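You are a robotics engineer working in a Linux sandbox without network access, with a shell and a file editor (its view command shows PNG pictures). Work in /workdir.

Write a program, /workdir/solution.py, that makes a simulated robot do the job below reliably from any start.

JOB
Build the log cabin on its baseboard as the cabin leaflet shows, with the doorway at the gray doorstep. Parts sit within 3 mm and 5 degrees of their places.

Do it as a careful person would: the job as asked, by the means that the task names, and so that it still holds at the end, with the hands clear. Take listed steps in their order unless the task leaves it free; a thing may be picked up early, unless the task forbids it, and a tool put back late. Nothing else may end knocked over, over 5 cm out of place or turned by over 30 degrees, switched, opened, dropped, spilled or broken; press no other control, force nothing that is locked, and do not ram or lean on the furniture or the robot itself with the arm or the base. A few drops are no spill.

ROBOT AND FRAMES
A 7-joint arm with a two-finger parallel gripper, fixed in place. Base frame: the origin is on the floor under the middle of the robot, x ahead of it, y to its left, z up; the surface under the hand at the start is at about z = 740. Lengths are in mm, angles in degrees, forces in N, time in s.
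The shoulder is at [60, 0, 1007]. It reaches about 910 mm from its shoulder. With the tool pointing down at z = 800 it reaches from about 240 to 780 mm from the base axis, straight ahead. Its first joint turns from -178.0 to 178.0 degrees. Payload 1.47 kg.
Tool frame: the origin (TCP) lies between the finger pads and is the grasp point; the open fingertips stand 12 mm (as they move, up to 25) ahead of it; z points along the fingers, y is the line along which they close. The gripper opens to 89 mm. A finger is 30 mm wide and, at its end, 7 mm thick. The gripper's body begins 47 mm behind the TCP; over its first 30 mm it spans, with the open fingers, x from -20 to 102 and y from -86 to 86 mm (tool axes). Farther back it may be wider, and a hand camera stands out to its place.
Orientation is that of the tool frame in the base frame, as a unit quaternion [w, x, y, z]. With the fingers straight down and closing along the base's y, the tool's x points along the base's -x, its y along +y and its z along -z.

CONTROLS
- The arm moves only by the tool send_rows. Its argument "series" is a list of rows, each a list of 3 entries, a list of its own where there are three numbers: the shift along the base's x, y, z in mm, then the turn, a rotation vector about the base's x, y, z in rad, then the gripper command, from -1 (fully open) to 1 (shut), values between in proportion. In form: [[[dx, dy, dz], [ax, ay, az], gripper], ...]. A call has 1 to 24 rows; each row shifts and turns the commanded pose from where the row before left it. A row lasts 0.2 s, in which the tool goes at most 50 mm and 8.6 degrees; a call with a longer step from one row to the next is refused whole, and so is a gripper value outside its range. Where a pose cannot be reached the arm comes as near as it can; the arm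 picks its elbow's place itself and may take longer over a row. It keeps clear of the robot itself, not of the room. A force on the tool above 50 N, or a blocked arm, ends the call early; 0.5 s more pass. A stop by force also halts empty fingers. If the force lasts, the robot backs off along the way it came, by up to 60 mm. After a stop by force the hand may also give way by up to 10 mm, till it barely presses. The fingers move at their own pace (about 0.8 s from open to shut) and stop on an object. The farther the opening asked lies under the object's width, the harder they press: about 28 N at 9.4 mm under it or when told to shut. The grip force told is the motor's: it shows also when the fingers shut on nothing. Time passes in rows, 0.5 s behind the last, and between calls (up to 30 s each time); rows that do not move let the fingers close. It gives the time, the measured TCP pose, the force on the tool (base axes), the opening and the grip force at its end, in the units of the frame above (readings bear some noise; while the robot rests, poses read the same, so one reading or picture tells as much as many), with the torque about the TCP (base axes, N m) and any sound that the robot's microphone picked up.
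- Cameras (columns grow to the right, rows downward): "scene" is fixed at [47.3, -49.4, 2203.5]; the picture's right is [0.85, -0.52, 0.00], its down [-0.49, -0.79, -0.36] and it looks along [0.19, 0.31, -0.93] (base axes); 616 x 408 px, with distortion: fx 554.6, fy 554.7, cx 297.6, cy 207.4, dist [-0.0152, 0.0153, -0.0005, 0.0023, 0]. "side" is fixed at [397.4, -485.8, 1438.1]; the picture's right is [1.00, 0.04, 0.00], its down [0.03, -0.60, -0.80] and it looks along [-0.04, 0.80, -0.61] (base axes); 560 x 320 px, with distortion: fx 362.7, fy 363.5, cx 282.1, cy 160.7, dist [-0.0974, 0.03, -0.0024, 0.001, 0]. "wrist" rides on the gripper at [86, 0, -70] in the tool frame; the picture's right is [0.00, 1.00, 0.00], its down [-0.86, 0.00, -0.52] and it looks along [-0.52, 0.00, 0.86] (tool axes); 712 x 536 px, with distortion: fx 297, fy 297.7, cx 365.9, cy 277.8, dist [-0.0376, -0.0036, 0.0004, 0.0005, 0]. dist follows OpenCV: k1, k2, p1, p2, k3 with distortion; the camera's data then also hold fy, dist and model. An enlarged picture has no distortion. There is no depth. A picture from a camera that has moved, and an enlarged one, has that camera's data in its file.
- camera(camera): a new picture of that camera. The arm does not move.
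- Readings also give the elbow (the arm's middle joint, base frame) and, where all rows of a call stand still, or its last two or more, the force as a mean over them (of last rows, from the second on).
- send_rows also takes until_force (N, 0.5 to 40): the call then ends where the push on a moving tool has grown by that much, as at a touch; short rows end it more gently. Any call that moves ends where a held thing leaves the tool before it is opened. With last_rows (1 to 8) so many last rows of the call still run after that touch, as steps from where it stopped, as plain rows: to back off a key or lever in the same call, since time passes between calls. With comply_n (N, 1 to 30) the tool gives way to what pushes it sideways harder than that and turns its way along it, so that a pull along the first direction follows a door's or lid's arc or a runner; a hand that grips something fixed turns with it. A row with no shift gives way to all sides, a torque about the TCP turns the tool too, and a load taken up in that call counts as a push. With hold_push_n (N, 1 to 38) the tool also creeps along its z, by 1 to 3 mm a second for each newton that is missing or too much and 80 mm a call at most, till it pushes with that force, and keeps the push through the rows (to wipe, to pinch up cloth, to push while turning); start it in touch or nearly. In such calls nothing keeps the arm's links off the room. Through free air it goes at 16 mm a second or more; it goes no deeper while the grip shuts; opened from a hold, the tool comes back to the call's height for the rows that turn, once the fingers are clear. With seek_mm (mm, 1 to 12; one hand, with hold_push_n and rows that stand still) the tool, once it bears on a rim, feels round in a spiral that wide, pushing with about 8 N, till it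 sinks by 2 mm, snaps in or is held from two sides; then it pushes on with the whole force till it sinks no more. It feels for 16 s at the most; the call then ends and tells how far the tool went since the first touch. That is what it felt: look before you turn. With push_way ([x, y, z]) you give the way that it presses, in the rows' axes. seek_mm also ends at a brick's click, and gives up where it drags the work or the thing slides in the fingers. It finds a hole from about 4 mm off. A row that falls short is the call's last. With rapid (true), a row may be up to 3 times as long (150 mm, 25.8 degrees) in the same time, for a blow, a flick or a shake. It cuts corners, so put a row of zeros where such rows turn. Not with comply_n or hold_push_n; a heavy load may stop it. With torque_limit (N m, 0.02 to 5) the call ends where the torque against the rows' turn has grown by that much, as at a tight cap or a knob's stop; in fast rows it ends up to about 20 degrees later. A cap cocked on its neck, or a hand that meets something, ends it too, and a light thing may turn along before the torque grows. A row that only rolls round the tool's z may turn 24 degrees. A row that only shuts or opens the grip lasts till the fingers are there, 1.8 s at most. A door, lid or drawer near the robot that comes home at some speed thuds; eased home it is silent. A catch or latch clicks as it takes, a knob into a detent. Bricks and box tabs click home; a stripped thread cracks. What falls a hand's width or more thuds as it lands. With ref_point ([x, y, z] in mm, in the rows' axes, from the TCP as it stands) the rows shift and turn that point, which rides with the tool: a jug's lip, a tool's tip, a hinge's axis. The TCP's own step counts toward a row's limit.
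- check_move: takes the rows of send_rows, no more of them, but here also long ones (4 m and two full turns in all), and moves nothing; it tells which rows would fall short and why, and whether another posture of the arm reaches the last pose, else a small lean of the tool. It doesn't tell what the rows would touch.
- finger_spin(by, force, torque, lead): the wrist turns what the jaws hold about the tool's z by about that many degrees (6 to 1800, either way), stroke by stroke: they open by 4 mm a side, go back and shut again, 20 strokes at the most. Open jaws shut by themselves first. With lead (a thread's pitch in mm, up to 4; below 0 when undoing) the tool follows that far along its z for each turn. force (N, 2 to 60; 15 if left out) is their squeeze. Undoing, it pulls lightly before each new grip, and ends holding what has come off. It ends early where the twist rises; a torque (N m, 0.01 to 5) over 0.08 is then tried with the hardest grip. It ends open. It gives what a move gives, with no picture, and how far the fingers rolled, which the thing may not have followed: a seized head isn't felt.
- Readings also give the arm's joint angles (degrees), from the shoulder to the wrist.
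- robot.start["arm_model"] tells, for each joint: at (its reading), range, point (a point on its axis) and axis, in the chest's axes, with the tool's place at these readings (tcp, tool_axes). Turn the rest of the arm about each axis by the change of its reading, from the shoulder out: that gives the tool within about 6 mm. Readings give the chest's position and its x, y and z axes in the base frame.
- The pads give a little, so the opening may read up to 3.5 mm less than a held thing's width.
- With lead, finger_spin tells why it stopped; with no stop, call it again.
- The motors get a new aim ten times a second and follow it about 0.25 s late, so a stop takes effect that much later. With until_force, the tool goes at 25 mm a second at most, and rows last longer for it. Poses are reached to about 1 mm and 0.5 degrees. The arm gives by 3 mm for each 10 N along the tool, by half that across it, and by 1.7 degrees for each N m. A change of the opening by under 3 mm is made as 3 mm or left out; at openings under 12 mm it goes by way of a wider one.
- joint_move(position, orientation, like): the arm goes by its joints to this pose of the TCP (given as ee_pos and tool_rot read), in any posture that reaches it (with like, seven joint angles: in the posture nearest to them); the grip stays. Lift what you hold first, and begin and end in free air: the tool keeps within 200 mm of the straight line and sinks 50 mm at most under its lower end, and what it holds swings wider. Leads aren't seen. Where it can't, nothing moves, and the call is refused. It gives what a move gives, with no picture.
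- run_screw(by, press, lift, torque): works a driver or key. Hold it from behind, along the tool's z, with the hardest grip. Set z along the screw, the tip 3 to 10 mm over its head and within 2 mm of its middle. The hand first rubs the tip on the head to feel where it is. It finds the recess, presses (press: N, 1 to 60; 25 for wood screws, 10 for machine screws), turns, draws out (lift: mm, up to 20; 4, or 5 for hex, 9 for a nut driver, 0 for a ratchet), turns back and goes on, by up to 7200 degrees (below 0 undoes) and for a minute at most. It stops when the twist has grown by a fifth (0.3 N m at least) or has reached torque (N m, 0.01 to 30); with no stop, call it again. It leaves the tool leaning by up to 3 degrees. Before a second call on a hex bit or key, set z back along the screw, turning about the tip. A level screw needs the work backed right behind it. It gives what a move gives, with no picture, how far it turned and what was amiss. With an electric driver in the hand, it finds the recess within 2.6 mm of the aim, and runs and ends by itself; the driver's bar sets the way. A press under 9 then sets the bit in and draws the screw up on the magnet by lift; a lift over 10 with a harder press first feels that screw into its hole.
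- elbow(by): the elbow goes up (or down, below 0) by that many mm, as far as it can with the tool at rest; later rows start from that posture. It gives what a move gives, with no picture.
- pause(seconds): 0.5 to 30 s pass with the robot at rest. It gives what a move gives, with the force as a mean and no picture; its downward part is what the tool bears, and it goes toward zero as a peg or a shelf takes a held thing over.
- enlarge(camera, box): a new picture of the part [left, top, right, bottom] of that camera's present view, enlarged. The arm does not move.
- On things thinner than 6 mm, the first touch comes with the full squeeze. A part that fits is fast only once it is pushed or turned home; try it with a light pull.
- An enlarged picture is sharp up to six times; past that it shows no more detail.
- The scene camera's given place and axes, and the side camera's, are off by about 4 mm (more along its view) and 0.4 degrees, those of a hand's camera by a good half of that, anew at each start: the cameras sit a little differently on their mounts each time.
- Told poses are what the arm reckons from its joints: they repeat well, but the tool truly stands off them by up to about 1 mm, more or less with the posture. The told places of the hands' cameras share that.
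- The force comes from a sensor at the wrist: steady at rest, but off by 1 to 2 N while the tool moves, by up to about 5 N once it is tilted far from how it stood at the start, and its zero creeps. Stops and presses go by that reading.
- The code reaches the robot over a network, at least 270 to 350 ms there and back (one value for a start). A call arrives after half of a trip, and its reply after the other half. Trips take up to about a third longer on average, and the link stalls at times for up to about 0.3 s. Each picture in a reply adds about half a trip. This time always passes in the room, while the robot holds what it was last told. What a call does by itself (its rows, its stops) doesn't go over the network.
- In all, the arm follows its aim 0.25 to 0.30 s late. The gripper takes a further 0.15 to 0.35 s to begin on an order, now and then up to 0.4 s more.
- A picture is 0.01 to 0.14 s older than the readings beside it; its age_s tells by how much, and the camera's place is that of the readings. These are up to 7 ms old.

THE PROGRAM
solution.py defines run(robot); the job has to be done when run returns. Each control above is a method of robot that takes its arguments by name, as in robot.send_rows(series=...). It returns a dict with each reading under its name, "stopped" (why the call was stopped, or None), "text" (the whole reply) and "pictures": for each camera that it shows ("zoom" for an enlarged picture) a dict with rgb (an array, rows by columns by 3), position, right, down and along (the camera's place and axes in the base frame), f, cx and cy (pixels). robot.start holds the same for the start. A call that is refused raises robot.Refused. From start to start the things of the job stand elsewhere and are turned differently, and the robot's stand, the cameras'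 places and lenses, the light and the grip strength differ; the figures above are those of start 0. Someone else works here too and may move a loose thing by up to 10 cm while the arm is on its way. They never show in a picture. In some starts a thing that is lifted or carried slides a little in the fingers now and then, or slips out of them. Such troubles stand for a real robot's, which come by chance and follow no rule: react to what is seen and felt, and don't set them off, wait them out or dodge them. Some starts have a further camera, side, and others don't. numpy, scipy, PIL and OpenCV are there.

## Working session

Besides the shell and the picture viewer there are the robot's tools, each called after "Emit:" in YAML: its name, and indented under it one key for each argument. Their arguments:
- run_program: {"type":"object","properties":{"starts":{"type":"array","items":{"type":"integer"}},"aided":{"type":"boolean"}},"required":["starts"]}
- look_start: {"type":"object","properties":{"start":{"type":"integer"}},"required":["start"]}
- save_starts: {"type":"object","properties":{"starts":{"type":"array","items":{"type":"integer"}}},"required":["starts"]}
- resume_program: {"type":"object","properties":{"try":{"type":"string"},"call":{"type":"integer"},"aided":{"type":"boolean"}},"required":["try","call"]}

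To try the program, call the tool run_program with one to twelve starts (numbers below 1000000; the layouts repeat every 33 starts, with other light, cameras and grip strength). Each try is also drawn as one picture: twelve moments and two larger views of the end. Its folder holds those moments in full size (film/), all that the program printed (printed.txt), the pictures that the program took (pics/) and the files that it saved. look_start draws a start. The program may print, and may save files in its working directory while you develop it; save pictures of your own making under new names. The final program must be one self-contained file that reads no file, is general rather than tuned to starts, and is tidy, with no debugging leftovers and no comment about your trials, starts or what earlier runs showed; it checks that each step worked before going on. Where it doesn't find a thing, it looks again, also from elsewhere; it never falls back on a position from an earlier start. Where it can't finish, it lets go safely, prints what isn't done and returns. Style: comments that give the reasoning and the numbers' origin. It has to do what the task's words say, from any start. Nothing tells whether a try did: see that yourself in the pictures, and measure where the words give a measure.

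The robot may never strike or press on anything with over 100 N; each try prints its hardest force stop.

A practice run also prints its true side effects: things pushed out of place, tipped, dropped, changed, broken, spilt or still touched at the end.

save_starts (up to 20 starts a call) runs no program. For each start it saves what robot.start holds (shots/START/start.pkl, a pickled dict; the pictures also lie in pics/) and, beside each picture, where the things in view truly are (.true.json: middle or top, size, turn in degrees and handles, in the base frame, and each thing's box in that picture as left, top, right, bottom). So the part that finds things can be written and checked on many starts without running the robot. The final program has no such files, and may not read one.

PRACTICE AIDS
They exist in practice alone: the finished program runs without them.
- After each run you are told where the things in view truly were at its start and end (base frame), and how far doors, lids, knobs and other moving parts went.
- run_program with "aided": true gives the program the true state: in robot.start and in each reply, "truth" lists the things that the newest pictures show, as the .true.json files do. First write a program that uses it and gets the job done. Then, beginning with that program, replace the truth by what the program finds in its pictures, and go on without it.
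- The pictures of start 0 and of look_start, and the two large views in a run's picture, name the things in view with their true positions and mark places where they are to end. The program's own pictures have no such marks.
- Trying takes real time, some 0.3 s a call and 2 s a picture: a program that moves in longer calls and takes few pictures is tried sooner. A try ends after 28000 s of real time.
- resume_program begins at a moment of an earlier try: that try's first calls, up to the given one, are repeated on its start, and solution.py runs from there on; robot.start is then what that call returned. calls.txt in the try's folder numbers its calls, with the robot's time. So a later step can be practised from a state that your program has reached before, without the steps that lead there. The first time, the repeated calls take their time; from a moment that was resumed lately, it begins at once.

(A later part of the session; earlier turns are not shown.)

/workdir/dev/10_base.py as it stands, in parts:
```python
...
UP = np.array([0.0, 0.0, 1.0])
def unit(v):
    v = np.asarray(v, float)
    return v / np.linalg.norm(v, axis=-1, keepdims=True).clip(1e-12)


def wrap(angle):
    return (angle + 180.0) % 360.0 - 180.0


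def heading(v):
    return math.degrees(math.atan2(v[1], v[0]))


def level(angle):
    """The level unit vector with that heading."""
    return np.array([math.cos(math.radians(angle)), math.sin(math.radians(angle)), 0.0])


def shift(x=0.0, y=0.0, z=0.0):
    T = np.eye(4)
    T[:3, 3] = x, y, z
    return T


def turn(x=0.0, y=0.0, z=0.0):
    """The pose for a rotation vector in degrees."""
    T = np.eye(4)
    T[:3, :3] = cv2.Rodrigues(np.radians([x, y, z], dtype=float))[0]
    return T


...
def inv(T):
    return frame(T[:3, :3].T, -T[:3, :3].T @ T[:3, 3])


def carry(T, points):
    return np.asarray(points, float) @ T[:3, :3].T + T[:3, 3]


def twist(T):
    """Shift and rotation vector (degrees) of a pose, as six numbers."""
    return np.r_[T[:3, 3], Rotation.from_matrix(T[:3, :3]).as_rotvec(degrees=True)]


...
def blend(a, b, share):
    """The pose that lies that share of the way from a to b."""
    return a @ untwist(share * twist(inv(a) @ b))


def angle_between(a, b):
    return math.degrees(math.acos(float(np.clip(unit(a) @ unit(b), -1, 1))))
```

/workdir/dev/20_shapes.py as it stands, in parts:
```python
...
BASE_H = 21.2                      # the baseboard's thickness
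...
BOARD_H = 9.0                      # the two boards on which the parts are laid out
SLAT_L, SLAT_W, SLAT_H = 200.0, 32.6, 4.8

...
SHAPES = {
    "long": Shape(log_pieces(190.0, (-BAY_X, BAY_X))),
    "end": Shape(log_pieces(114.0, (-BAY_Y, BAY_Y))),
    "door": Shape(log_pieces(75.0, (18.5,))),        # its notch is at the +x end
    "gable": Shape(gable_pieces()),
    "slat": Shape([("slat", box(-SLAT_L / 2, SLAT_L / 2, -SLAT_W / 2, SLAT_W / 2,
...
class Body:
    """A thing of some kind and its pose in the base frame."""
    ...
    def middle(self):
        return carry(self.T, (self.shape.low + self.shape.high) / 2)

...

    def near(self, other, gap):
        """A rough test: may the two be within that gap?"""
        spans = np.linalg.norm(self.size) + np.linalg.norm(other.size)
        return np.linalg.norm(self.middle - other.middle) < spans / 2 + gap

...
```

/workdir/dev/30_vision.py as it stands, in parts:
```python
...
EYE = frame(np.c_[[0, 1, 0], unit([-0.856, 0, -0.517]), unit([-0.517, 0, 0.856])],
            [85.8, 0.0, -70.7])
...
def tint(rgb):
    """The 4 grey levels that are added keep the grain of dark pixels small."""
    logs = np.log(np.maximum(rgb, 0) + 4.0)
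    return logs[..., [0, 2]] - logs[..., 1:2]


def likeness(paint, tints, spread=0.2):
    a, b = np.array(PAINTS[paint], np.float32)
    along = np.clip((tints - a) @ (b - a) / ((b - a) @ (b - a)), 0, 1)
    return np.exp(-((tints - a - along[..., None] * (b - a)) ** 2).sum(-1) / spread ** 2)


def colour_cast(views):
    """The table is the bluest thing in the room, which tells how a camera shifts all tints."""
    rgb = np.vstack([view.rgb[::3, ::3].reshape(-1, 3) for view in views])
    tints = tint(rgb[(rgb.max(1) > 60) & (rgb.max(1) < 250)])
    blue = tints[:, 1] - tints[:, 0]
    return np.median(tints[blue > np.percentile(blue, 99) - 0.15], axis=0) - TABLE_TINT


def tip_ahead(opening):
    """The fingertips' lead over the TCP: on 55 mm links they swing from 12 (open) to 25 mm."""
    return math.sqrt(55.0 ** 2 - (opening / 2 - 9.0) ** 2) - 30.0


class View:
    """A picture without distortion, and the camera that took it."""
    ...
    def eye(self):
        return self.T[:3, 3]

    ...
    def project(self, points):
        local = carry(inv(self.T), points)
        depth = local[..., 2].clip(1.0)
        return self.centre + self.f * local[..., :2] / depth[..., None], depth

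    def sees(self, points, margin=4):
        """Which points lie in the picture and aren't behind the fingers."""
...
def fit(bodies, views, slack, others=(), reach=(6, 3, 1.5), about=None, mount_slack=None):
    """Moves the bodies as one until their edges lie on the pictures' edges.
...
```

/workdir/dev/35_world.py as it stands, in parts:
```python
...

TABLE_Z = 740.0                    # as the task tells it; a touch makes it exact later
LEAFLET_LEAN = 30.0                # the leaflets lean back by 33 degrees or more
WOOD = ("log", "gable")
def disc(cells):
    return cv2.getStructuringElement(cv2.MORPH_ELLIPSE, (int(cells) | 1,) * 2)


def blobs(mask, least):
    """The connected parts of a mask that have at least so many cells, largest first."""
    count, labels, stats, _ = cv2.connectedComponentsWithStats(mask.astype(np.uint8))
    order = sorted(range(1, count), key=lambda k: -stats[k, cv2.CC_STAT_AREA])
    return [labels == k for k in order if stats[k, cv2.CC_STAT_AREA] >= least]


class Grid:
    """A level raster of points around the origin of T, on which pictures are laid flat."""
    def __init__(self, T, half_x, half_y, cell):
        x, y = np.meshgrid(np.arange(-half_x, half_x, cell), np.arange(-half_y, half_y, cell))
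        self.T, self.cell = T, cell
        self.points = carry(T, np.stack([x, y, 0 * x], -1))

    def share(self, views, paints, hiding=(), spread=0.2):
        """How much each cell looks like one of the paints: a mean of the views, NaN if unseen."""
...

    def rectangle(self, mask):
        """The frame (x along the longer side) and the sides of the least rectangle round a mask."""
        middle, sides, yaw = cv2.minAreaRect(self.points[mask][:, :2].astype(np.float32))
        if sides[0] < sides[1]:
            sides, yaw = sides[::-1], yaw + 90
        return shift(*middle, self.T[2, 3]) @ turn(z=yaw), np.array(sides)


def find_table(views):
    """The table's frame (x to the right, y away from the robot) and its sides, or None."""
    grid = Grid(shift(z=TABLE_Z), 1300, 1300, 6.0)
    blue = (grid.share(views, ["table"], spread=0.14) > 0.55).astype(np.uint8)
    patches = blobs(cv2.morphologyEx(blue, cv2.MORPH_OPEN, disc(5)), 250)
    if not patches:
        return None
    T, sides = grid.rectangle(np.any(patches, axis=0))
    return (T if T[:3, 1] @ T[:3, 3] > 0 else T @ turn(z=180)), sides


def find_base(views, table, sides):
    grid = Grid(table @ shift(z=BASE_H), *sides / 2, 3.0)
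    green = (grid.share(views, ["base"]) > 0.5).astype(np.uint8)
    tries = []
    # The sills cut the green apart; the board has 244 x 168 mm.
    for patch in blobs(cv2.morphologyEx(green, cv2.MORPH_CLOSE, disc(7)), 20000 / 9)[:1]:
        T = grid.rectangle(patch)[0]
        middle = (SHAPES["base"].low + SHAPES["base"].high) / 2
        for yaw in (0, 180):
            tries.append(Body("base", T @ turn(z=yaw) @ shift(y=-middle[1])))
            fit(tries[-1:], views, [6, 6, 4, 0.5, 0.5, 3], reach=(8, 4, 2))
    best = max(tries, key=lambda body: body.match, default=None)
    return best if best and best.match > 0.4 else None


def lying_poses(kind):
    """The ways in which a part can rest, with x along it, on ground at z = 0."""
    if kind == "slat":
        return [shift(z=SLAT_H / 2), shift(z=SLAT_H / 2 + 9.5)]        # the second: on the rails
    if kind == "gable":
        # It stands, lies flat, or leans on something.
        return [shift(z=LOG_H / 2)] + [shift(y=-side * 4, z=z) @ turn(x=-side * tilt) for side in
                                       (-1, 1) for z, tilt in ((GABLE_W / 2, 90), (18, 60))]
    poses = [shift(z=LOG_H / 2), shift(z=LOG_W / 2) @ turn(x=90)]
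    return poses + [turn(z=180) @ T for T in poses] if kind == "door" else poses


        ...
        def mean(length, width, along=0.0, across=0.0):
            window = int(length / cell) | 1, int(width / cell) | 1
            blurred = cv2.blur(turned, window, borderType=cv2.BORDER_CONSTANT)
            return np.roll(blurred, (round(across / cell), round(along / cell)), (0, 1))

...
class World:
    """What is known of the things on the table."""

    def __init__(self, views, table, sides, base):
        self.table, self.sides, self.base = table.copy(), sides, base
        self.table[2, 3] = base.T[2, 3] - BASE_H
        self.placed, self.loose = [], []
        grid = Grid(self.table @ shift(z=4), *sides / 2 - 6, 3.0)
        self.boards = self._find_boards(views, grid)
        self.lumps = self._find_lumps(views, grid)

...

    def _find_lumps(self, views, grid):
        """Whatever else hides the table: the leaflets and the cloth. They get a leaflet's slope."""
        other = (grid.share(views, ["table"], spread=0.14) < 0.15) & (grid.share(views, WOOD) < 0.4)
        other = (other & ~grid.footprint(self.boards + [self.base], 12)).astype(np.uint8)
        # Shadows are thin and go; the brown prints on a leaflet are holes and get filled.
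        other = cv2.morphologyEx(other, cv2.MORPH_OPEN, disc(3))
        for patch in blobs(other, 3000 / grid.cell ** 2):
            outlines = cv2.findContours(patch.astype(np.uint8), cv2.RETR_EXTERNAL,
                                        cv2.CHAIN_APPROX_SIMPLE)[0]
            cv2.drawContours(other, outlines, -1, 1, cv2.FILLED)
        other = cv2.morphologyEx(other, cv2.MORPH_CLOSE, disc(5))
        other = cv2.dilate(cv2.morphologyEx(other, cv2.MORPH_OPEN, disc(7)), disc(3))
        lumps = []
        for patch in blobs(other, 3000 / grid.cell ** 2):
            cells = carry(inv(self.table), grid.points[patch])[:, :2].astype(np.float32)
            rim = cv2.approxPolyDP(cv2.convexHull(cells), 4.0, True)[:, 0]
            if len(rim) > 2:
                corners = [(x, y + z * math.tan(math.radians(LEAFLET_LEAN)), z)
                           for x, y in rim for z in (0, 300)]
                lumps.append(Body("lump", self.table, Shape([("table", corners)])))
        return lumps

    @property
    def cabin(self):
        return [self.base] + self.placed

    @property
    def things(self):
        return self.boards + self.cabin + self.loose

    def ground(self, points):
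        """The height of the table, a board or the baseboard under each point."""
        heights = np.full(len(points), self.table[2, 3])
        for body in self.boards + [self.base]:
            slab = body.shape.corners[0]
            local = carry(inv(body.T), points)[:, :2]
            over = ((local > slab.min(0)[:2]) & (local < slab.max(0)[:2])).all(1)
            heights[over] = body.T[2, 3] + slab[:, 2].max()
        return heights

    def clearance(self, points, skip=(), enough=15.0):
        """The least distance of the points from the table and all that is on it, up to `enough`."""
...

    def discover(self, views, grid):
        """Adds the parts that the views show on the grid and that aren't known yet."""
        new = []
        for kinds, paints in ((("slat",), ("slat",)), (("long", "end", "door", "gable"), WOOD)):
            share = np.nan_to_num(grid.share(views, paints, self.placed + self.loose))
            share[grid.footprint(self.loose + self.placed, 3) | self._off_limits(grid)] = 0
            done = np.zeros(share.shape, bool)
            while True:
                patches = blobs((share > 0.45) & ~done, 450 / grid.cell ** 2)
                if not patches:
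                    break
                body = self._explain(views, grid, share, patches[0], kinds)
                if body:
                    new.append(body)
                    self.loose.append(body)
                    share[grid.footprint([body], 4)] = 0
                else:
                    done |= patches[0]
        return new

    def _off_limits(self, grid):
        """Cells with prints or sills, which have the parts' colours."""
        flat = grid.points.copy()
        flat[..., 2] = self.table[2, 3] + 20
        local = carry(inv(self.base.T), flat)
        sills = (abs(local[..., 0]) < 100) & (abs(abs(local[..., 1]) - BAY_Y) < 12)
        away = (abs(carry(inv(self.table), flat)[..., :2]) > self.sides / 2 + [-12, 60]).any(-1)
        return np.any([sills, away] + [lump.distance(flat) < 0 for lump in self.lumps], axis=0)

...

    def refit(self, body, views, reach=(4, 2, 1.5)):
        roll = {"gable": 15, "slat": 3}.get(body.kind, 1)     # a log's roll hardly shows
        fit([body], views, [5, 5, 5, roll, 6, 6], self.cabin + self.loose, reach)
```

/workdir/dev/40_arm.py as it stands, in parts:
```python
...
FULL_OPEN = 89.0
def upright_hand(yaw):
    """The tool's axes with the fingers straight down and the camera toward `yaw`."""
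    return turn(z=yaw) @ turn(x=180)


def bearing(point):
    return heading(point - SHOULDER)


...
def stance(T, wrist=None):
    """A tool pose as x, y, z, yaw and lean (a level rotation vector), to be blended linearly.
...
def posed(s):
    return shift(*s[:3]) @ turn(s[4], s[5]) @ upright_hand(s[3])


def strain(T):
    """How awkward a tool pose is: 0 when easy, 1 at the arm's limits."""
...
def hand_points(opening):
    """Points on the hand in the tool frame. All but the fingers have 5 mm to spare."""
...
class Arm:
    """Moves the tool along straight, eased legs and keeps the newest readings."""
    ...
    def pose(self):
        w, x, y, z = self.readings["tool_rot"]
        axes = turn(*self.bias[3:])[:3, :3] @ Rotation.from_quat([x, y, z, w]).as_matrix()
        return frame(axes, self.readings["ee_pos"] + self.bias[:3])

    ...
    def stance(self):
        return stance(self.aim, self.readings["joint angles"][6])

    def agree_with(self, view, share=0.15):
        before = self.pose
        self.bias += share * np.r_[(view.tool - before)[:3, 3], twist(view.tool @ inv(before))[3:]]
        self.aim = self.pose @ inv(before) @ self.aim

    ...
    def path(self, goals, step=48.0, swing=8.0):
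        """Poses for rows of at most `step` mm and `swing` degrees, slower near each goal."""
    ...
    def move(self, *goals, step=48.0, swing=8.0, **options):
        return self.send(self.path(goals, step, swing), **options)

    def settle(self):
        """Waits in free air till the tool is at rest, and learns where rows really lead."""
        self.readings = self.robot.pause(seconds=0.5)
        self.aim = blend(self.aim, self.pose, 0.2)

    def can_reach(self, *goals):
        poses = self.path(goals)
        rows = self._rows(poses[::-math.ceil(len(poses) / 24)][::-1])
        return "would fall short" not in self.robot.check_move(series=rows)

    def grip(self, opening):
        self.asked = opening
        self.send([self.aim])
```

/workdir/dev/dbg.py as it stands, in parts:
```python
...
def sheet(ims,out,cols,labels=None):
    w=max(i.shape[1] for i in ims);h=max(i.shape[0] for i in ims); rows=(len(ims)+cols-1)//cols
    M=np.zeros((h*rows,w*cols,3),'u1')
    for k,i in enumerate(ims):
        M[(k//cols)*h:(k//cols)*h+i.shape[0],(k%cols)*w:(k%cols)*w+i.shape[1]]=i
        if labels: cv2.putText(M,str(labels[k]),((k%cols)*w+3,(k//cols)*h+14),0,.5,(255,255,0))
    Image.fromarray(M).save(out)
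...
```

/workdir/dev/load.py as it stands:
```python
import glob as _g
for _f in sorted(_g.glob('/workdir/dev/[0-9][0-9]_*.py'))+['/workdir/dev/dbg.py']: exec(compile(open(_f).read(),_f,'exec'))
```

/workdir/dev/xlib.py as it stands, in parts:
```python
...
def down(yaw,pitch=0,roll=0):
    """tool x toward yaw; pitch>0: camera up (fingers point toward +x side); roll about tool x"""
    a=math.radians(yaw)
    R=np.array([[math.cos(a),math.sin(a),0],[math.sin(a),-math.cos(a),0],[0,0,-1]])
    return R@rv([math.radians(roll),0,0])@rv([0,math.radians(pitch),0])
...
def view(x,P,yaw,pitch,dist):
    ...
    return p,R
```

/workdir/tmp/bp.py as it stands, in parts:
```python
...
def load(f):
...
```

View /workdir/tmp/a.png

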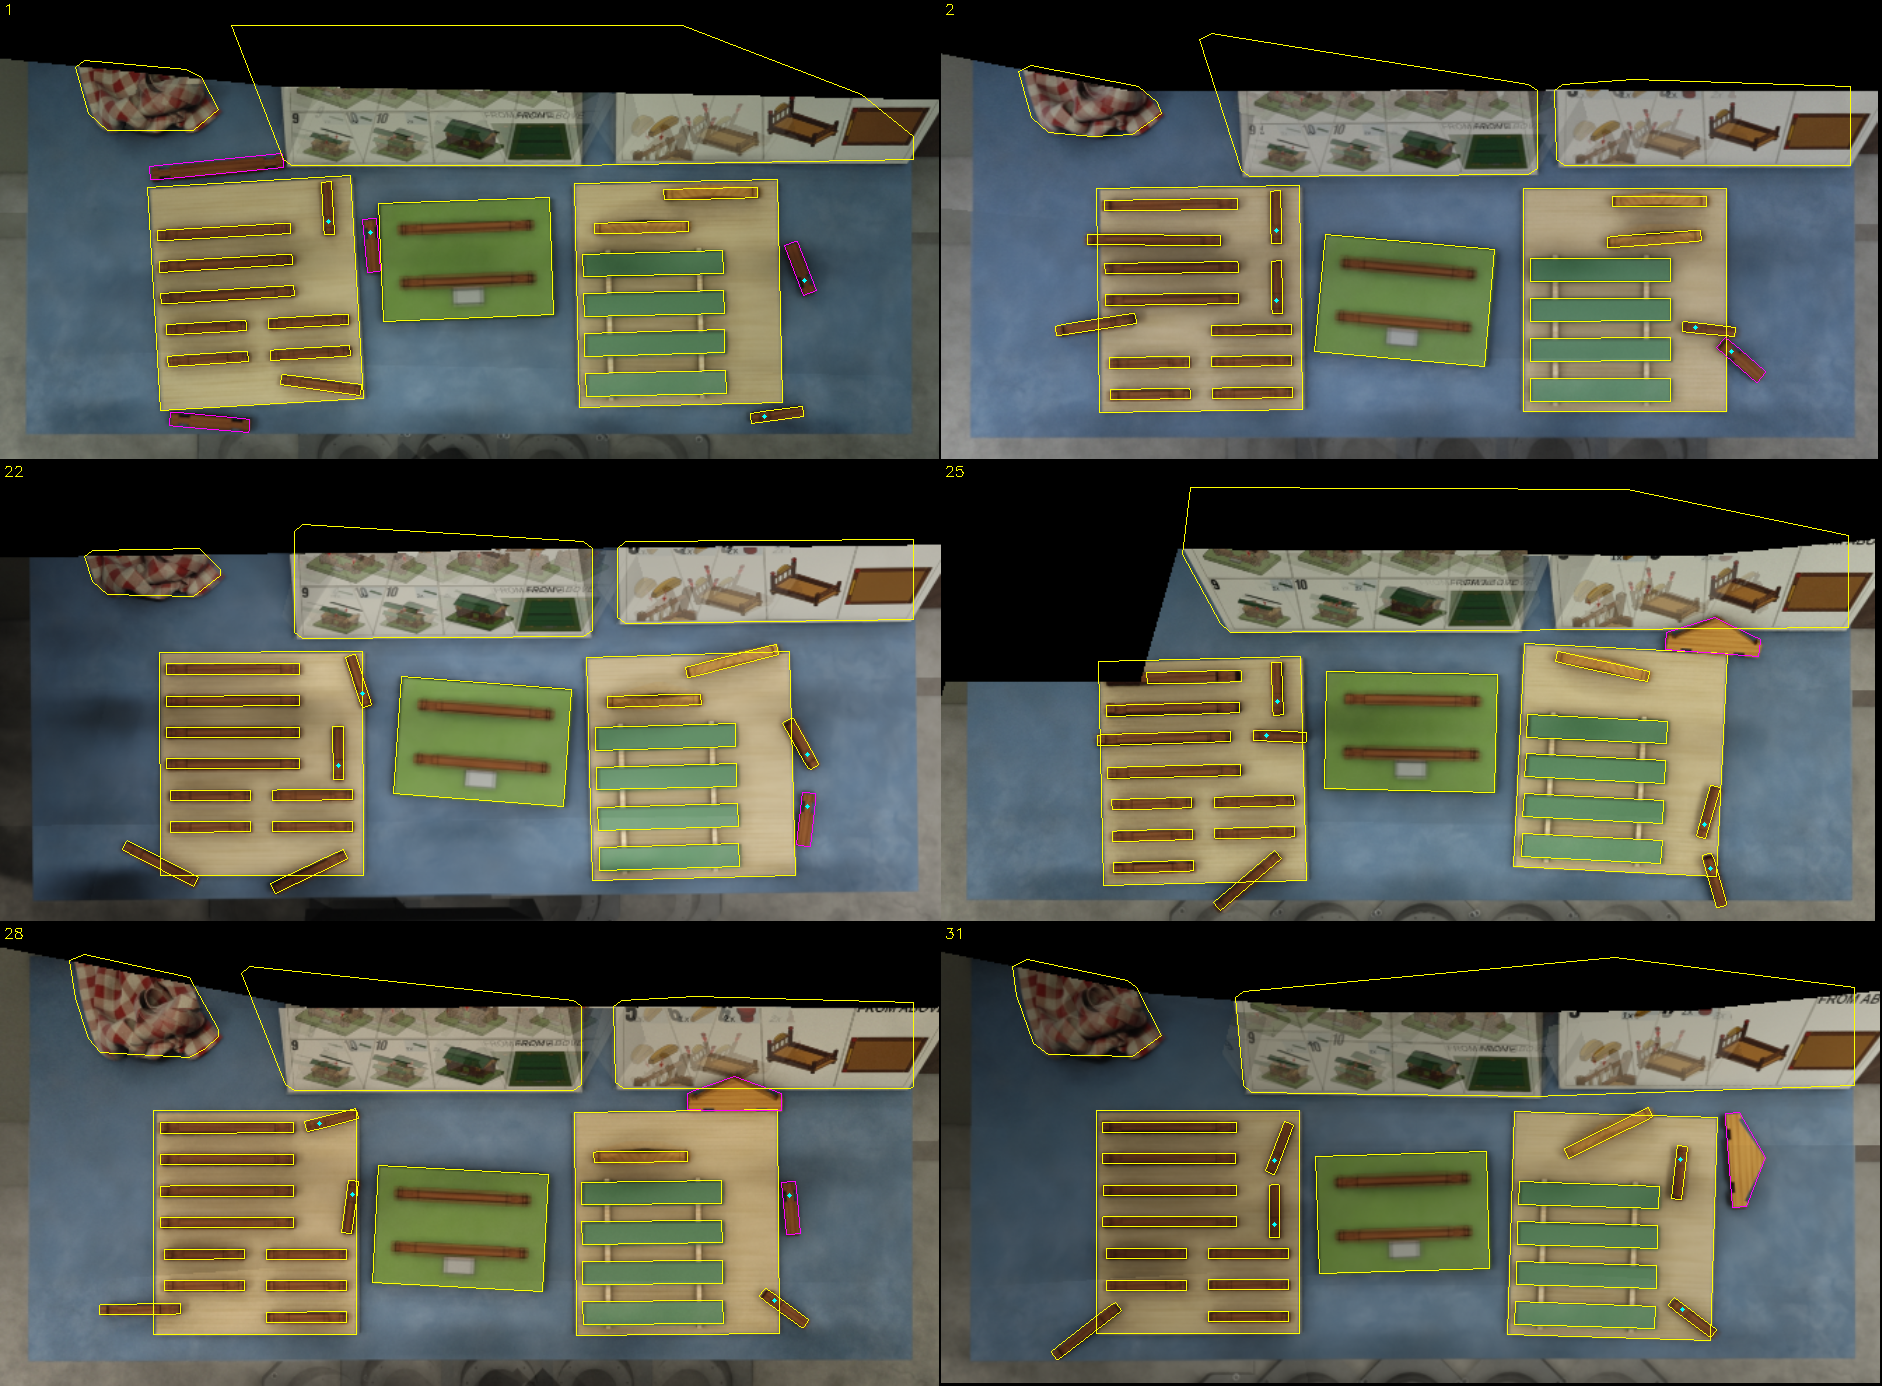

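```bash
cd /workdir; python3 - <<'E'
s=open('dev/35_world.py').read()
old=s[s.index("def find_table(views):"):s.index("def find_base(")]
new='''def find_table(views):
    """The table's frame (x to the right, y away from the robot), or None."""
    grid = Grid(shift(z=TABLE_Z), 1400, 1400, 7.0)
    blue = np.nan_to_num(grid.share(views, ["table"], spread=0.14))
    score, T = next(grid.rectangles(blue, -blue, TABLE, np.arange(0.0, 180.0, 0.5)))
    if score < 0.15:               # leaflets, boards and the robot hide two thirds of it
        return None
    return T if T[:3, 1] @ T[:3, 3] > 0 else T @ turn(z=180)


'''
s=s.replace(old,new)
old=s[s.index("    def rectangle(self, mask):"):s.index("def find_table(views):")]
new='''    def rectangles(self, inside, around, sides, yaws):
        """Scores and frames, best first, of rectangles with much of one map in and one round them."""
        inner = (sides / self.cell).round().astype(int)
        outer, size = inner + 8, inside.shape[::-1]
        best, best_yaw = np.zeros((2,) + inside.shape)
        for yaw in yaws:
            M = cv2.getRotationMatrix2D(np.array(size) / 2, yaw, 1)
            sums = [cv2.boxFilter(cv2.warpAffine(image, M, size), -1, tuple(window),
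                                  normalize=False, borderType=cv2.BORDER_CONSTANT)
                    for image, window in ((inside, inner), (around, outer), (around, inner))]
            score = sums[0] / inner.prod() + (sums[1] - sums[2]) / (outer.prod() - inner.prod())
            score = cv2.warpAffine(score, M, size, flags=cv2.WARP_INVERSE_MAP)
            best, best_yaw = np.maximum(best, score), np.where(score > best, yaw, best_yaw)
        while True:
            cell = np.unravel_index(best.argmax(), best.shape)
            yield best[cell], shift(*self.points[cell]) @ turn(z=heading(self.T[:3, 0]) + best_yaw[cell])
            best[np.linalg.norm(self.points - self.points[cell], axis=2) < min(sides) - 10] = 0


'''
s=s.replace(old,new)
old=s[s.index("def find_base("):s.index("def lying_poses")]
new='''def find_base(views, table):
    grid = Grid(table @ shift(z=BASE_H), *TABLE / 2, 3.0)
    green = np.nan_to_num(grid.share(views, ["base"]))
    slab = SHAPES["base"].corners[0]
    T = next(grid.rectangles(green, -green, np.ptp(slab, axis=0)[:2], np.arange(0.0, 180.0, 2.0)))[1]
    tries = [Body("base", T @ turn(z=yaw) @ shift(y=-slab[:, 1].mean())) for yaw in (0, 180)]
    for body in tries:
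        fit([body], views, [6, 6, 4, 0.1, 0.1, 3], reach=(8, 4, 2))
    best = max(tries, key=lambda body: body.match)
    return best if best.match > 0.4 else None


'''
s=s.replace(old,new)
old=s[s.index("    def __init__(self, views, table, sides, base):"):s.index("    def _find_lumps")]
new='''    def __init__(self, views, table, base):
        self.table, self.base = table.copy(), base
        self.table[2, 3] = base.T[2, 3] - BASE_H
        self.placed, self.loose = [], []
        grid = Grid(self.table @ shift(z=4), *TABLE / 2 - 12, 3.0)
        self.boards = self._find_boards(views, grid)
        self.lumps = self._find_lumps(views, grid)

    def _find_boards(self, views, grid):
        """A board is a pale rectangle of known size with the table's blue round it."""
        pale = np.nan_to_num(grid.share(views, ("board", "slat") + WOOD, spread=0.15))
        blue = np.nan_to_num(grid.share(views, ["table"]))
        boards = []
        for score, T in grid.rectangles(pale - blue, blue, np.ptp(SHAPES["board"].points, axis=0)[:2],
                                        np.arange(-20.0, 20.1, 2.0)):
            if score < 0.8:
                return boards
            boards.append(Body("board", shift(z=-4) @ T))
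            fit(boards[-1:], views, [5, 5, 0.01, 0.01, 0.01, 2], [self.base], reach=(8, 4, 2))

'''
s=s.replace(old,new)
s=s.replace("> self.sides / 2 + [-12, 60]).any(-1)","> TABLE / 2 + [-18, 60]).any(-1)")
s=s.replace('''TABLE_Z = 740.0 ''','''TABLE = np.array([1280.0, 596.0])  # its sides, measured in the pictures
TABLE_Z = 740.0 ''')
s=s.replace("shift(z=SLAT_H / 2 + 9.5)]        # the second: on the rails","shift(z=SLAT_H / 2 + RAIL_H)]")
old=s[s.index("    def refit(self"):]
new='''    def refit(self, body, views, reach=(4, 2, 1.5)):
        """Fits a part's pose. One that lies almost flat on the ground is then put exactly so."""
        roll = {"gable": 15, "slat": 3}.get(body.kind, 0.3)   # a log's roll hardly shows
        fit([body], views, [5, 5, 5, roll, 6, 6], self.cabin + self.loose, reach)
        lying = body.T @ body.resting
        flat = shift(*lying[:3, 3]) @ turn(z=heading(lying[:3, 0])) @ inv(body.resting)
        points = carry(flat, body.shape.points)
        under = self.ground(body.middle[None])[0]
        if lying[2, 2] < 0.99 or abs(lying[2, 0]) > 0.06 or self.ground(points).max() > under:
            return
        for height in (under, under + RAIL_H) if body.kind == "slat" else (under,):
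            if abs(points[:, 2].min() - height) < 4:
                body.T = shift(z=height - points[:, 2].min()) @ flat
                self.slide(body, views, reach[-2:])

    def slide(self, body, views, reach):
        """Fits only a part's place and heading."""
        fit([body], views, [4, 4, 0.01, 0.01, 0.01, 3], self.cabin + self.loose, reach,
            about=shift(*body.middle))

    def revise(self, views, middle):
        """Checks the parts that the views show in full, and adds new ones around a point."""
        for body in list(self.loose):
            showing = [view for view in views if view.sees(body.points).all()]
            if len(showing) > 1:
                self.refit(body, showing)
                if body.match < 0.4:
                    self.loose.remove(body)
        return self.discover(views, Grid(shift(*middle[:2], self.table[2, 3] + 16), 160, 160, 2.0))

'''
s=s.replace(old,new)
open('dev/35_world.py','w').write(s)

s=open('dev/20_shapes.py').read()
s=s.replace('''SLAT_L, SLAT_W''','''RAIL_H = 9.5                       # the rails under the slats
SLAT_L, SLAT_W''',1)
s=s.replace('''    def near(self, other, gap):''','''    @property
    def resting(self):
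        """The quarter turns about x that bring the body's z nearest to upright."""
        return max((turn(x=angle) for angle in (0, 90, 180, 270)), key=lambda Q: (self.T @ Q)[2, 2])

    @property
    def upright(self):
        return abs(self.resting[2, 2]) > 0.5

    def near(self, other, gap):''')
open('dev/20_shapes.py','w').write(s)

s=open('dev/40_arm.py').read()
old=s[s.index("    def settle(self):"):s.index("    def can_reach")]
new='''    def settle(self):
        """Waits in free air till the tool is at rest, and learns where rows really lead."""
        for _ in range(5):
            before = self.pose
            self.readings = self.robot.pause(seconds=0.5)
            if np.linalg.norm(twist(inv(before) @ self.pose)) < 0.6:
                break
        self.aim = blend(self.aim, self.pose, 0.2)

'''
s=s.replace(old,new)
open('dev/40_arm.py','w').write(s)
E
cat > tmp/t11.py <<'E'
exec(open('/workdir/dev/load.py').read())
for s in range(33):
    st=pickle.load(open(f'shots/{s}/start.pkl','rb'))
    V=[View(st['pictures']['scene'])]
    for v in V: v.cast=colour_cast([v])
    t0=time.time()
    grid = Grid(shift(z=TABLE_Z), 1400, 1400, 7.0)
    blue = np.nan_to_num(grid.share(V, ["table"], spread=0.14))
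    sc=next(grid.rectangles(blue, -blue, TABLE, np.arange(0.0, 180.0, 0.5)))[0]
    T=find_table(V); 
    print(s,'sc %.2f'%sc,'t %.1f'%(time.time()-t0),None if T is None else (T[:2,3].round(),'n %.1f'%heading(T[:3,1])))
E
python3 tmp/t11.py
```

```text
0 sc 0.30 t 3.7 (array([357., 483.]), 'n 45.5')
1 sc 0.27 t 3.9 (array([399., 385.]), 'n 39.0')
2 sc 0.32 t 3.9 (array([546., 175.]), 'n -0.0')
3 sc 0.29 t 3.8 (array([329., 511.]), 'n 45.0')
4 sc 0.27 t 4.4 (array([546., -28.]), 'n -0.0')
5 sc 0.29 t 4.1 (array([406., 434.]), 'n 44.5')
6 sc 0.27 t 3.7 (array([476., 427.]), 'n 45.0')
7 sc 0.26 t 3.7 (array([476., -42.]), 'n -2.0')
8 sc 0.30 t 3.9 (array([357., 483.]), 'n 45.5')
9 sc 0.30 t 4.5 (array([539., 140.]), 'n -0.0')
10 sc 0.28 t 4.3 (array([539., 133.]), 'n -0.5')
11 sc 0.27 t 4.3 (array([504., 126.]), 'n -0.0')
12 sc 0.35 t 4.3 (array([406., 434.]), 'n 44.5')
13 sc 0.28 t 4.7 (array([385., 434.]), 'n 44.0')
14 sc 0.33 t 5.3 (array([497., 476.]), 'n 45.0')
15 sc 0.31 t 5.2 (array([385., 504.]), 'n 45.0')
16 sc 0.26 t 5.0 (array([413., 518.]), 'n 44.5')
17 sc 0.28 t 4.7 (array([455., 441.]), 'n 44.5')
18 sc 0.34 t 5.1 (array([546., 119.]), 'n -0.5')
19 sc 0.27 t 5.1 (array([322., 609.]), 'n 44.5')
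20 sc 0.33 t 5.3 (array([357., 539.]), 'n 45.0')
21 sc 0.35 t 5.5 (array([546., 161.]), 'n -0.0')
22 sc 0.28 t 5.2 (array([497., -21.]), 'n -0.0')
23 sc 0.27 t 5.7 (array([441., 133.]), 'n 1.5')
24 sc 0.28 t 5.3 (array([490., 147.]), 'n -1.0')
25 sc 0.25 t 5.2 (array([364., 350.]), 'n 42.5')
26 sc 0.31 t 5.3 (array([546., 119.]), 'n -0.0')
27 sc 0.29 t 5.5 (array([406., 497.]), 'n 44.0')
28 sc 0.31 t 5.5 (array([336., 511.]), 'n 45.0')
29 sc 0.31 t 5.2 (array([469.,  63.]), 'n -4.0')
30 sc 0.36 t 4.5 (array([357., 539.]), 'n 45.0')
31 sc 0.31 t 4.7 (array([469., 511.]), 'n 44.5')
32 sc 0.33 t 3.3 (array([434., 546.]), 'n 45.0')
```

```bash
cd /workdir; cat > tmp/t12.py <<'E'
exec(open('/workdir/dev/load.py').read())
ims=[]
for s in (1,25,29,12,23,7):
    st=pickle.load(open(f'shots/{s}/start.pkl','rb'))
    V=[View(st['pictures']['scene'])]
    for v in V: v.cast=colour_cast([v])
    v=V[0]; l=likeness('table',tint(v.rgb)-v.cast,0.14)
    ims.append(np.hstack([v.rgb.astype('u1'),np.repeat((l*255).astype('u1')[...,None],3,2)]))
    print(s,v.cast)
sheet([cv2.resize(i,None,fx=.7,fy=.7) for i in ims],'tmp/a.png',2)
E
python3 tmp/t12.py
```

```text
1 [ 0.11 -0.12]
25 [ 0.08 -0.08]
29 [ 0.12 -0.1 ]
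12 [ 0.21 -0.13]
23 [ 0.06 -0.02]
7 [ 0.06 -0.07]
```

View /workdir/tmp/a.png

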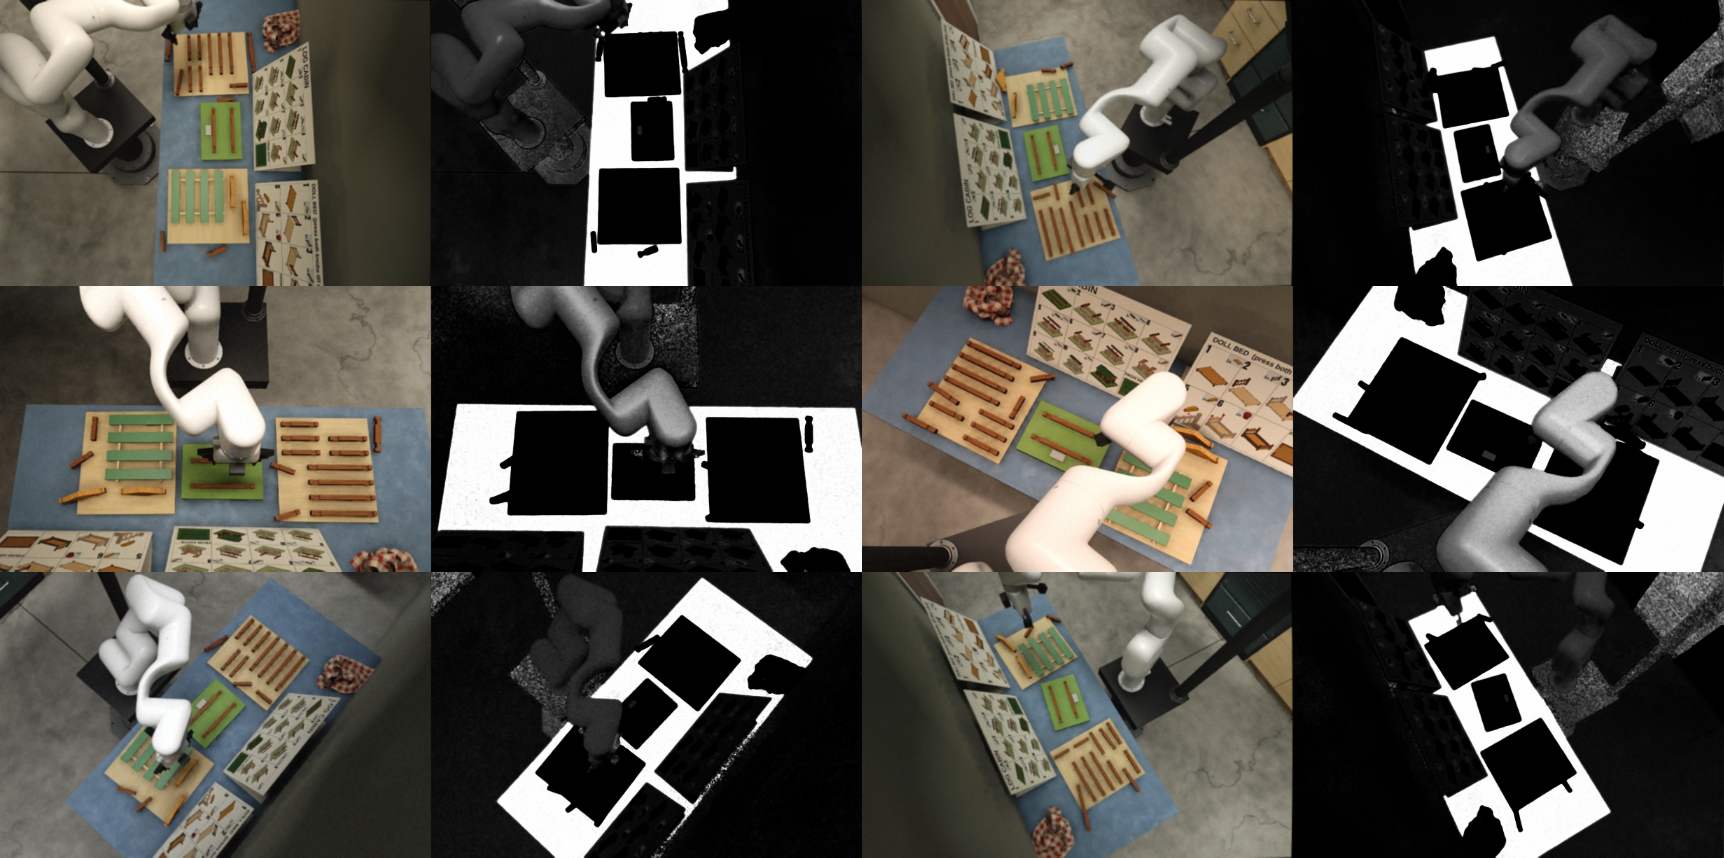

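```bash
cd /workdir; python3 - <<'E'
s=open('dev/35_world.py').read()
old=s[s.index("def find_table(views):"):s.index("def find_base(")]
new='''def find_table(views):
    """The table's frame (x to the right, y away from the robot), or None."""
    grid = Grid(shift(z=TABLE_Z), 1400, 1400, 6.0)
    blue = (grid.share(views, ["table"], spread=0.14) > 0.8).astype(np.uint8)
    patches = blobs(cv2.morphologyEx(blue, cv2.MORPH_OPEN, disc(5)), 250)
    if not patches:
        return None
    cells = grid.points[np.any(patches, axis=0)][:, :2].astype(np.float32)
    middle, sides, yaw = cv2.minAreaRect(cells)
    if sides[0] < sides[1]:
        sides, yaw = sides[::-1], yaw + 90
    if sides[0] < 0.7 * TABLE[0] or sides[1] > 1.2 * TABLE[1]:
        return None
    # The leaflets may hide the back, so the front edge counts.
    yaw += 180 * (level(yaw + 90)[:2] @ middle < 0)
    return shift(*middle, TABLE_Z) @ turn(z=yaw) @ shift(y=(TABLE[1] - sides[1]) / 2)


'''
s=s.replace(old,new)
open('dev/35_world.py','w').write(s)
E
cat > tmp/t11.py <<'E'
exec(open('/workdir/dev/load.py').read())
for s in range(33):
    st=pickle.load(open(f'shots/{s}/start.pkl','rb'))
    V=[View(st['pictures']['scene'])]
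    for v in V: v.cast=colour_cast([v])
    T=find_table(V); 
    print(s,None if T is None else (T[:2,3].round(),'n %.1f'%heading(T[:3,1])),end='; ')
E
python3 tmp/t11.py
cat > dev/50_scout.py <<'E'
# ---------------------------------------------------------------- getting about and looking

SIGHT = unit([-0.19, 0.0, 0.98])   # the middle of what the hand's camera sees past the fingers
HIGH = 1040.0                      # with the tool this high, nothing on the table is in the way


class Trouble(Exception):
    """A step didn't work out. The message says how."""


def aimed(target, distance, yaw, sight):
    """The tool pose from which the hand's camera sees the target along that sight line."""
    T = upright_hand(yaw)
    now = T[:3, :3] @ SIGHT
    T = turn(*unit(np.cross(now, sight)) * angle_between(now, sight)) @ T
    return shift(*target - distance * sight - carry(T, EYE[:3, 3])) @ T


def vantages(target, distance, yaw, sight):
    """Reachable tool poses for seeing the target, from the wished one to ever less alike."""
    changes = itertools.product((0, -30, 30, -60, 60), range(0, 61, 10), range(0, 360, 30),
                                (0, 50, 100, 170, 250))
    for swing, tilt, way, more in sorted(changes, key=lambda c: abs(c[0]) / 3 + c[1] + c[3] / 5):
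        line = turn(*tilt * level(way))[:3, :3] @ sight
        if line[2] < -0.55 and (tilt or not way):
            T = aimed(target, distance + more, yaw + swing, line)
            if strain(T) < 0.85:
                yield T


def eased(T):
    """The pose, drawn in toward the robot or out from it as far as the arm's reach asks."""
    way = level(bearing(T[:3, 3]))
    poses = [shift(*gap * way) @ T for gap in sorted(range(-200, 201, 20), key=abs)]
    return min(poses, key=lambda pose: round(max(0.8, strain(pose)), 2))


class Scout:
    """Moves the hand about the table without touching anything, and keeps the map of it."""

    def __init__(self, robot):
        self.robot, self.arm = robot, Arm(robot)
        self.lens = View(robot.start["pictures"]["wrist"])
        self.mount, self.cast = np.eye(4), np.zeros(2)
        self.world = None
        self.held, self.hold = None, None      # the part in the hand, and its pose in the tool frame

    def room(self, T, opening=None, skip=(), enough=15.0):
        """How far the hand, with what it holds, stays from everything when the tool is at T."""
        points = hand_points(round(self.arm.opening if opening is None else opening))
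        if self.held:
            points = np.vstack([points, carry(self.hold, self.held.shape.at[::4])])
        return self.world.clearance(carry(T, points), skip, enough)

    def travel(self, goal):
        """Goes to the goal on the lowest free way: up, across and down."""
        start = self.arm.aim
        if self.world is None:
            return self.go(shift(z=max(0.0, HIGH - start[2, 3])) @ start, goal)
        margin = min(self.room(start), self.room(goal)) - 2
        ease = max(0.97, strain(start), strain(goal)) + 0.02
        middle = posed((self.arm.stance + stance(goal)) / 2)
        ways = [[goal]]
        for height in np.arange(min(start[2, 3], goal[2, 3]), HIGH + 100, 25.0):
            a, b, c = (eased(shift(z=max(0.0, height - T[2, 3])) @ T) for T in (start, middle, goal))
            ways += [[a, c, goal], [a, b, c, goal]]
        for way in ways:
            poses = self.arm.path(way, step=15.0, swing=6.0)
            if all(strain(T) < ease for T in poses) and all(self.room(T) > margin for T in poses):
                return self.go(*way)
        raise Trouble("there is no free way for the hand")

    def go(self, *goals, **options):
        stop = self.arm.move(*goals, **options)
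        if stop:
            raise Trouble(stop)

    def shot(self, points):
        """An enlarged picture of the points and their surroundings from where the hand is."""
        self.arm.settle()
        self.lens.T = self.arm.pose @ EYE
        pixels = self.lens.project(points)[0]
        # Outside these bounds the picture shows only the hand or is blurred by the lens.
        low = np.clip(pixels.min(0), [60, 0], [560, 280])
        high = np.clip(pixels.max(0), low + 100, [660, 380])
        picture = self.robot.enlarge(camera="wrist", box=[int(c) for c in (*low, *high)])
        view = View(picture["pictures"]["zoom"], self.arm.opening, self.mount, self.cast)
        self.arm.agree_with(view)
        return view

    def look(self, target, span, distance, yaw, sight):
        """A picture of all within `span` of the target, from as near the wished place as may be."""
        for T in vantages(target, distance, yaw, sight):
            if self.room(T, enough=25.0) >= 25.0 if self.world else T[2, 3] >= HIGH:
                self.travel(T)
                return self.shot(target + [span * level(angle) for angle in range(0, 360, 30)])
        raise Trouble("there is no place to look from")

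    def look_across(self, body, spare=45.0):
        """Two pictures of a part, 20 degrees to either side of it, which gives its height."""
        across = 0.36 * level(heading(body.T[:3, 0]) + 90)
        across *= np.sign(across @ (body.middle - self.arm.pose[:3, 3]) + 1e-6)
        length = body.size[0]
        return [self.look(body.middle, length / 2 + spare, 170 + 0.6 * length,
                          bearing(body.middle), unit(side * across - UP)) for side in (1, -1)]

    def find_table(self):
        """Finds the table with the fixed camera; if that fails, the hand's camera looks round."""
        scene = View(self.robot.camera(camera="scene")["pictures"]["scene"])
        scene.cast = colour_cast([scene])
        table, views = find_table([scene]), []
        here = self.arm.pose[:3, 3]
        for swing, tilt in itertools.product((-100, -50, 0, 50, 100), (20, 55)):
            if table is None:
                yaw = bearing(here) + swing
                self.travel(eased(shift(*here[:2], HIGH + 100) @ turn(*tilt * level(yaw - 90))
                                  @ upright_hand(yaw)))
                self.arm.settle()
                views.append(View(self.robot.camera(camera="wrist")["pictures"]["wrist"], FULL_OPEN))
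        if views:
            table = find_table(self.balance(views))
        if table is None:
            raise Trouble("the table isn't to be seen")
        return table

    def balance(self, views):
        self.cast = colour_cast(views)
        for view in views:
            view.cast = self.cast
        return views

    def survey(self, table):
        """Pictures of the table's front part in two rows, which overlap by half."""
        side = np.sign(carry(inv(table), self.arm.pose[:3, 3])[0] + 1e-6)
        spots = [(side * way * u, depth - TABLE[1] / 2, 10.0)
                 for way, depth in ((1, 110), (-1, 300)) for u in (460, 230, 0, -230, -460)]
        return [self.look(spot, 270.0, 400.0, heading(table[:3, 1]), -UP)
                for spot in carry(table, spots)]

    def map_table(self):
        """Makes the map, and calibrates the hand's camera on the baseboard."""
        table = self.find_table()
        views = self.balance(self.survey(table))
        table = next(T for T in (find_table(views), table) if T is not None)
        base = find_base(views, table)
        if base is None:
            raise Trouble("the baseboard isn't to be seen")
        self.world = World(views, table, base)
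        self.world.discover(views)
        # Seen from all round, the baseboard tells how the camera sits on the hand,
        # except for how high; a touch between the sills supplies that.
        ahead = heading(table[:3, 1])
        for swing, tilt, way in ((0, 25, 180), (0, 20, 0), (75, 22, 150), (75, 12, -90),
                                 (-75, 12, 90), (-75, 22, 210)):
            sight = -unit(UP + math.tan(math.radians(tilt)) * level(ahead + way))
            views.append(self.look(base.T[:3, 3], 170.0, 270.0, ahead + swing, sight))
        fit([base], views, [4, 4, 4, 0.1, 0.1, 1], self.world.loose)
        base.T[2, 3] = self.feel(base.T @ turn(z=wrap(2 * (ahead - heading(base.T[:3, 0]))) / 2 * 0))
        self.mount = fit([base], views, [4, 4, 0.2, 0.1, 0.1, 1], self.world.loose, (4, 2, 1.5),
                         mount_slack=[3, 3, 3, 0.4, 0.4, 0.4])
        self.world = World(views, table, base)
        self.world.discover(views)

    def feel(self, spot):
        """The height at which the shut fingers touch down on a level spot."""
        self.arm.grip(0.0)
        T = min((spot @ shift(z=tip_ahead(0)) @ upright_hand(yaw) for yaw in (0, 180)), key=strain)
        self.travel(shift(z=40) @ T)
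        self.go(shift(z=14) @ T)
        touched = self.arm.move(shift(z=-10) @ T, step=2.0, until_force=3.5)
        height = self.arm.pose[2, 3] - tip_ahead(0)
        self.go(shift(z=50) @ T)
        if not touched:
            raise Trouble("the fingers didn't meet the baseboard")
        return height

    def examine(self, body):
        """Looks at a loose part closely and tells anew what lies there; None if it is gone."""
        views = self.look_across(body)
        self.world.loose.remove(body)
        found = self.world.revise(views, body.middle)
        return next((new for new in found if new.kind == body.kind
                     and np.linalg.norm(new.middle - body.middle) < 25), None)


E
python3 - <<'E'
s=open('/workdir/dev/50_scout.py').read()
s=s.replace("self.feel(base.T @ turn(z=wrap(2 * (ahead - heading(base.T[:3, 0]))) / 2 * 0))","self.feel(base.T)")
open('/workdir/dev/50_scout.py','w').write(s)
s=open('/workdir/dev/35_world.py').read()
s=s.replace('''    def discover(self, views, grid):
        """Adds the parts that the views show on the grid and that aren't known yet."""
        new = []
''','''    def discover(self, views, middle=None):
        """Adds the unknown parts that the views show, on the whole table or around a point."""
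        # The pictures agree best at the height of the parts' tops.
        grid = Grid(self.table @ shift(z=16), *TABLE / 2 + 30, 2.0) if middle is None else \\
            Grid(shift(*middle[:2], self.table[2, 3] + 16), 160, 160, 2.0)
        new = []
''')
s=s.replace("self.discover(views, Grid(shift(*middle[:2], self.table[2, 3] + 16), 160, 160, 2.0))","self.discover(views, middle)")
open('/workdir/dev/35_world.py','w').write(s)
E
```

```text
0 (array([362., 483.]), 'n 45.7'); 1 (array([432., 411.]), 'n 44.4'); 2 (array([554., 169.]), 'n -0.0'); 3 (array([338., 512.]), 'n 45.0'); 4 (array([549., -27.]), 'n -0.4'); 5 (array([412., 445.]), 'n 44.8'); 6 (array([481., 424.]), 'n 44.6'); 7 (array([483., -45.]), 'n -1.5'); 8 (array([363., 486.]), 'n 45.0'); 9 (array([544., 146.]), 'n 0.4'); 10 (array([548., 157.]), 'n -0.0'); 11 (array([506., 124.]), 'n -0.0'); 12 (array([407., 441.]), 'n 44.4'); 13 (array([402., 435.]), 'n 44.6'); 14 (array([488., 485.]), 'n 44.4'); 15 (array([396., 507.]), 'n 45.0'); 16 (array([371., 487.]), 'n 33.4'); 17 (array([467., 443.]), 'n 45.0'); 18 (array([554., 121.]), 'n -0.0'); 19 (array([351., 594.]), 'n 45.0'); 20 (array([366., 543.]), 'n 45.0'); 21 (array([548., 163.]), 'n -0.0'); 22 (array([500., -23.]), 'n -0.0'); 23 (array([482., 127.]), 'n -0.4'); 24 (array([500., 148.]), 'n -0.0'); 25 (array([459., 462.]), 'n 45.0'); 26 (array([547., 138.]), 'n -0.7'); 27 (array([410., 500.]), 'n 45.0'); 28 (array([339., 516.]), 'n 45.0'); 29 (array([560.,  76.]), 'n -0.0'); 30 (array([363., 543.]), 'n 44.4'); 31 (array([471., 516.]), 'n 45.0'); 32 (array([440., 548.]), 'n 45.0'); 
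```

```bash
cd /workdir; python3 - <<'E'
s=open('dev/35_world.py').read()
old=s[s.index("    cells = grid.points[np.any(patches, axis=0)][:, :2]"):s.index("def find_base(")]
new='''    cells = grid.points[np.any(patches, axis=0)]
    # The leaflets hide much of the back. The front edge is where most blue cells line up foremost.
    yaws = bearing(cells.mean(0)) + np.arange(-60, 60, 0.25)
    depths = np.array([cells @ level(yaw) for yaw in yaws])
    depths -= np.percentile(depths, 0.1, axis=1, keepdims=True)
    T = turn(z=yaws[np.clip(15 - depths, 0, 10).sum(1).argmax()] - 90)
    low, high = np.percentile(carry(inv(T), cells), [0.1, 99.9], axis=0)
    if (high - low)[0] < 0.7 * TABLE[0] or (high - low)[1] > 1.2 * TABLE[1]:
        return None
    return T @ shift((low[0] + high[0]) / 2, low[1] - 3 + TABLE[1] / 2, TABLE_Z)


'''
s=s.replace(old,new)
open('dev/35_world.py','w').write(s)
E
python3 tmp/t11.py
```

```text
0 (array([362., 482.]), 'n 45.5'); 1 (array([432., 408.]), 'n 45.0'); 2 (array([551., 172.]), 'n -0.0'); 3 (array([335., 509.]), 'n 45.0'); 4 (array([546., -27.]), 'n -0.3'); 5 (array([410., 443.]), 'n 44.7'); 6 (array([481., 424.]), 'n 45.0'); 7 (array([486., -40.]), 'n 0.4'); 8 (array([361., 484.]), 'n 45.1'); 9 (array([540., 145.]), 'n 0.2'); 10 (array([544., 163.]), 'n -0.1'); 11 (array([505., 125.]), 'n 0.3'); 12 (array([405., 439.]), 'n 44.5'); 13 (array([402., 438.]), 'n 45.0'); 14 (array([486., 484.]), 'n 44.5'); 15 (array([394., 505.]), 'n 45.1'); 16 (array([418., 517.]), 'n 45.0'); 17 (array([464., 440.]), 'n 45.0'); 18 (array([550., 121.]), 'n -0.1'); 19 (array([347., 594.]), 'n 45.1'); 20 (array([364., 541.]), 'n 45.1'); 21 (array([544., 163.]), 'n 0.1'); 22 (array([499., -23.]), 'n 0.3'); 23 (array([484., 127.]), 'n 0.1'); 24 (array([497.,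 151.]), 'n -0.0'); 25 (array([459., 456.]), 'n 45.1'); 26 (array([544., 140.]), 'n -0.6'); 27 (array([407., 499.]), 'n 44.7'); 28 (array([336., 516.]), 'n 45.0'); 29 (array([557.,  76.]), 'n 0.0'); 30 (array([362., 541.]), 'n 44.6'); 31 (array([469., 514.]), 'n 45.1'); 32 (array([438., 546.]), 'n 45.1'); 
```

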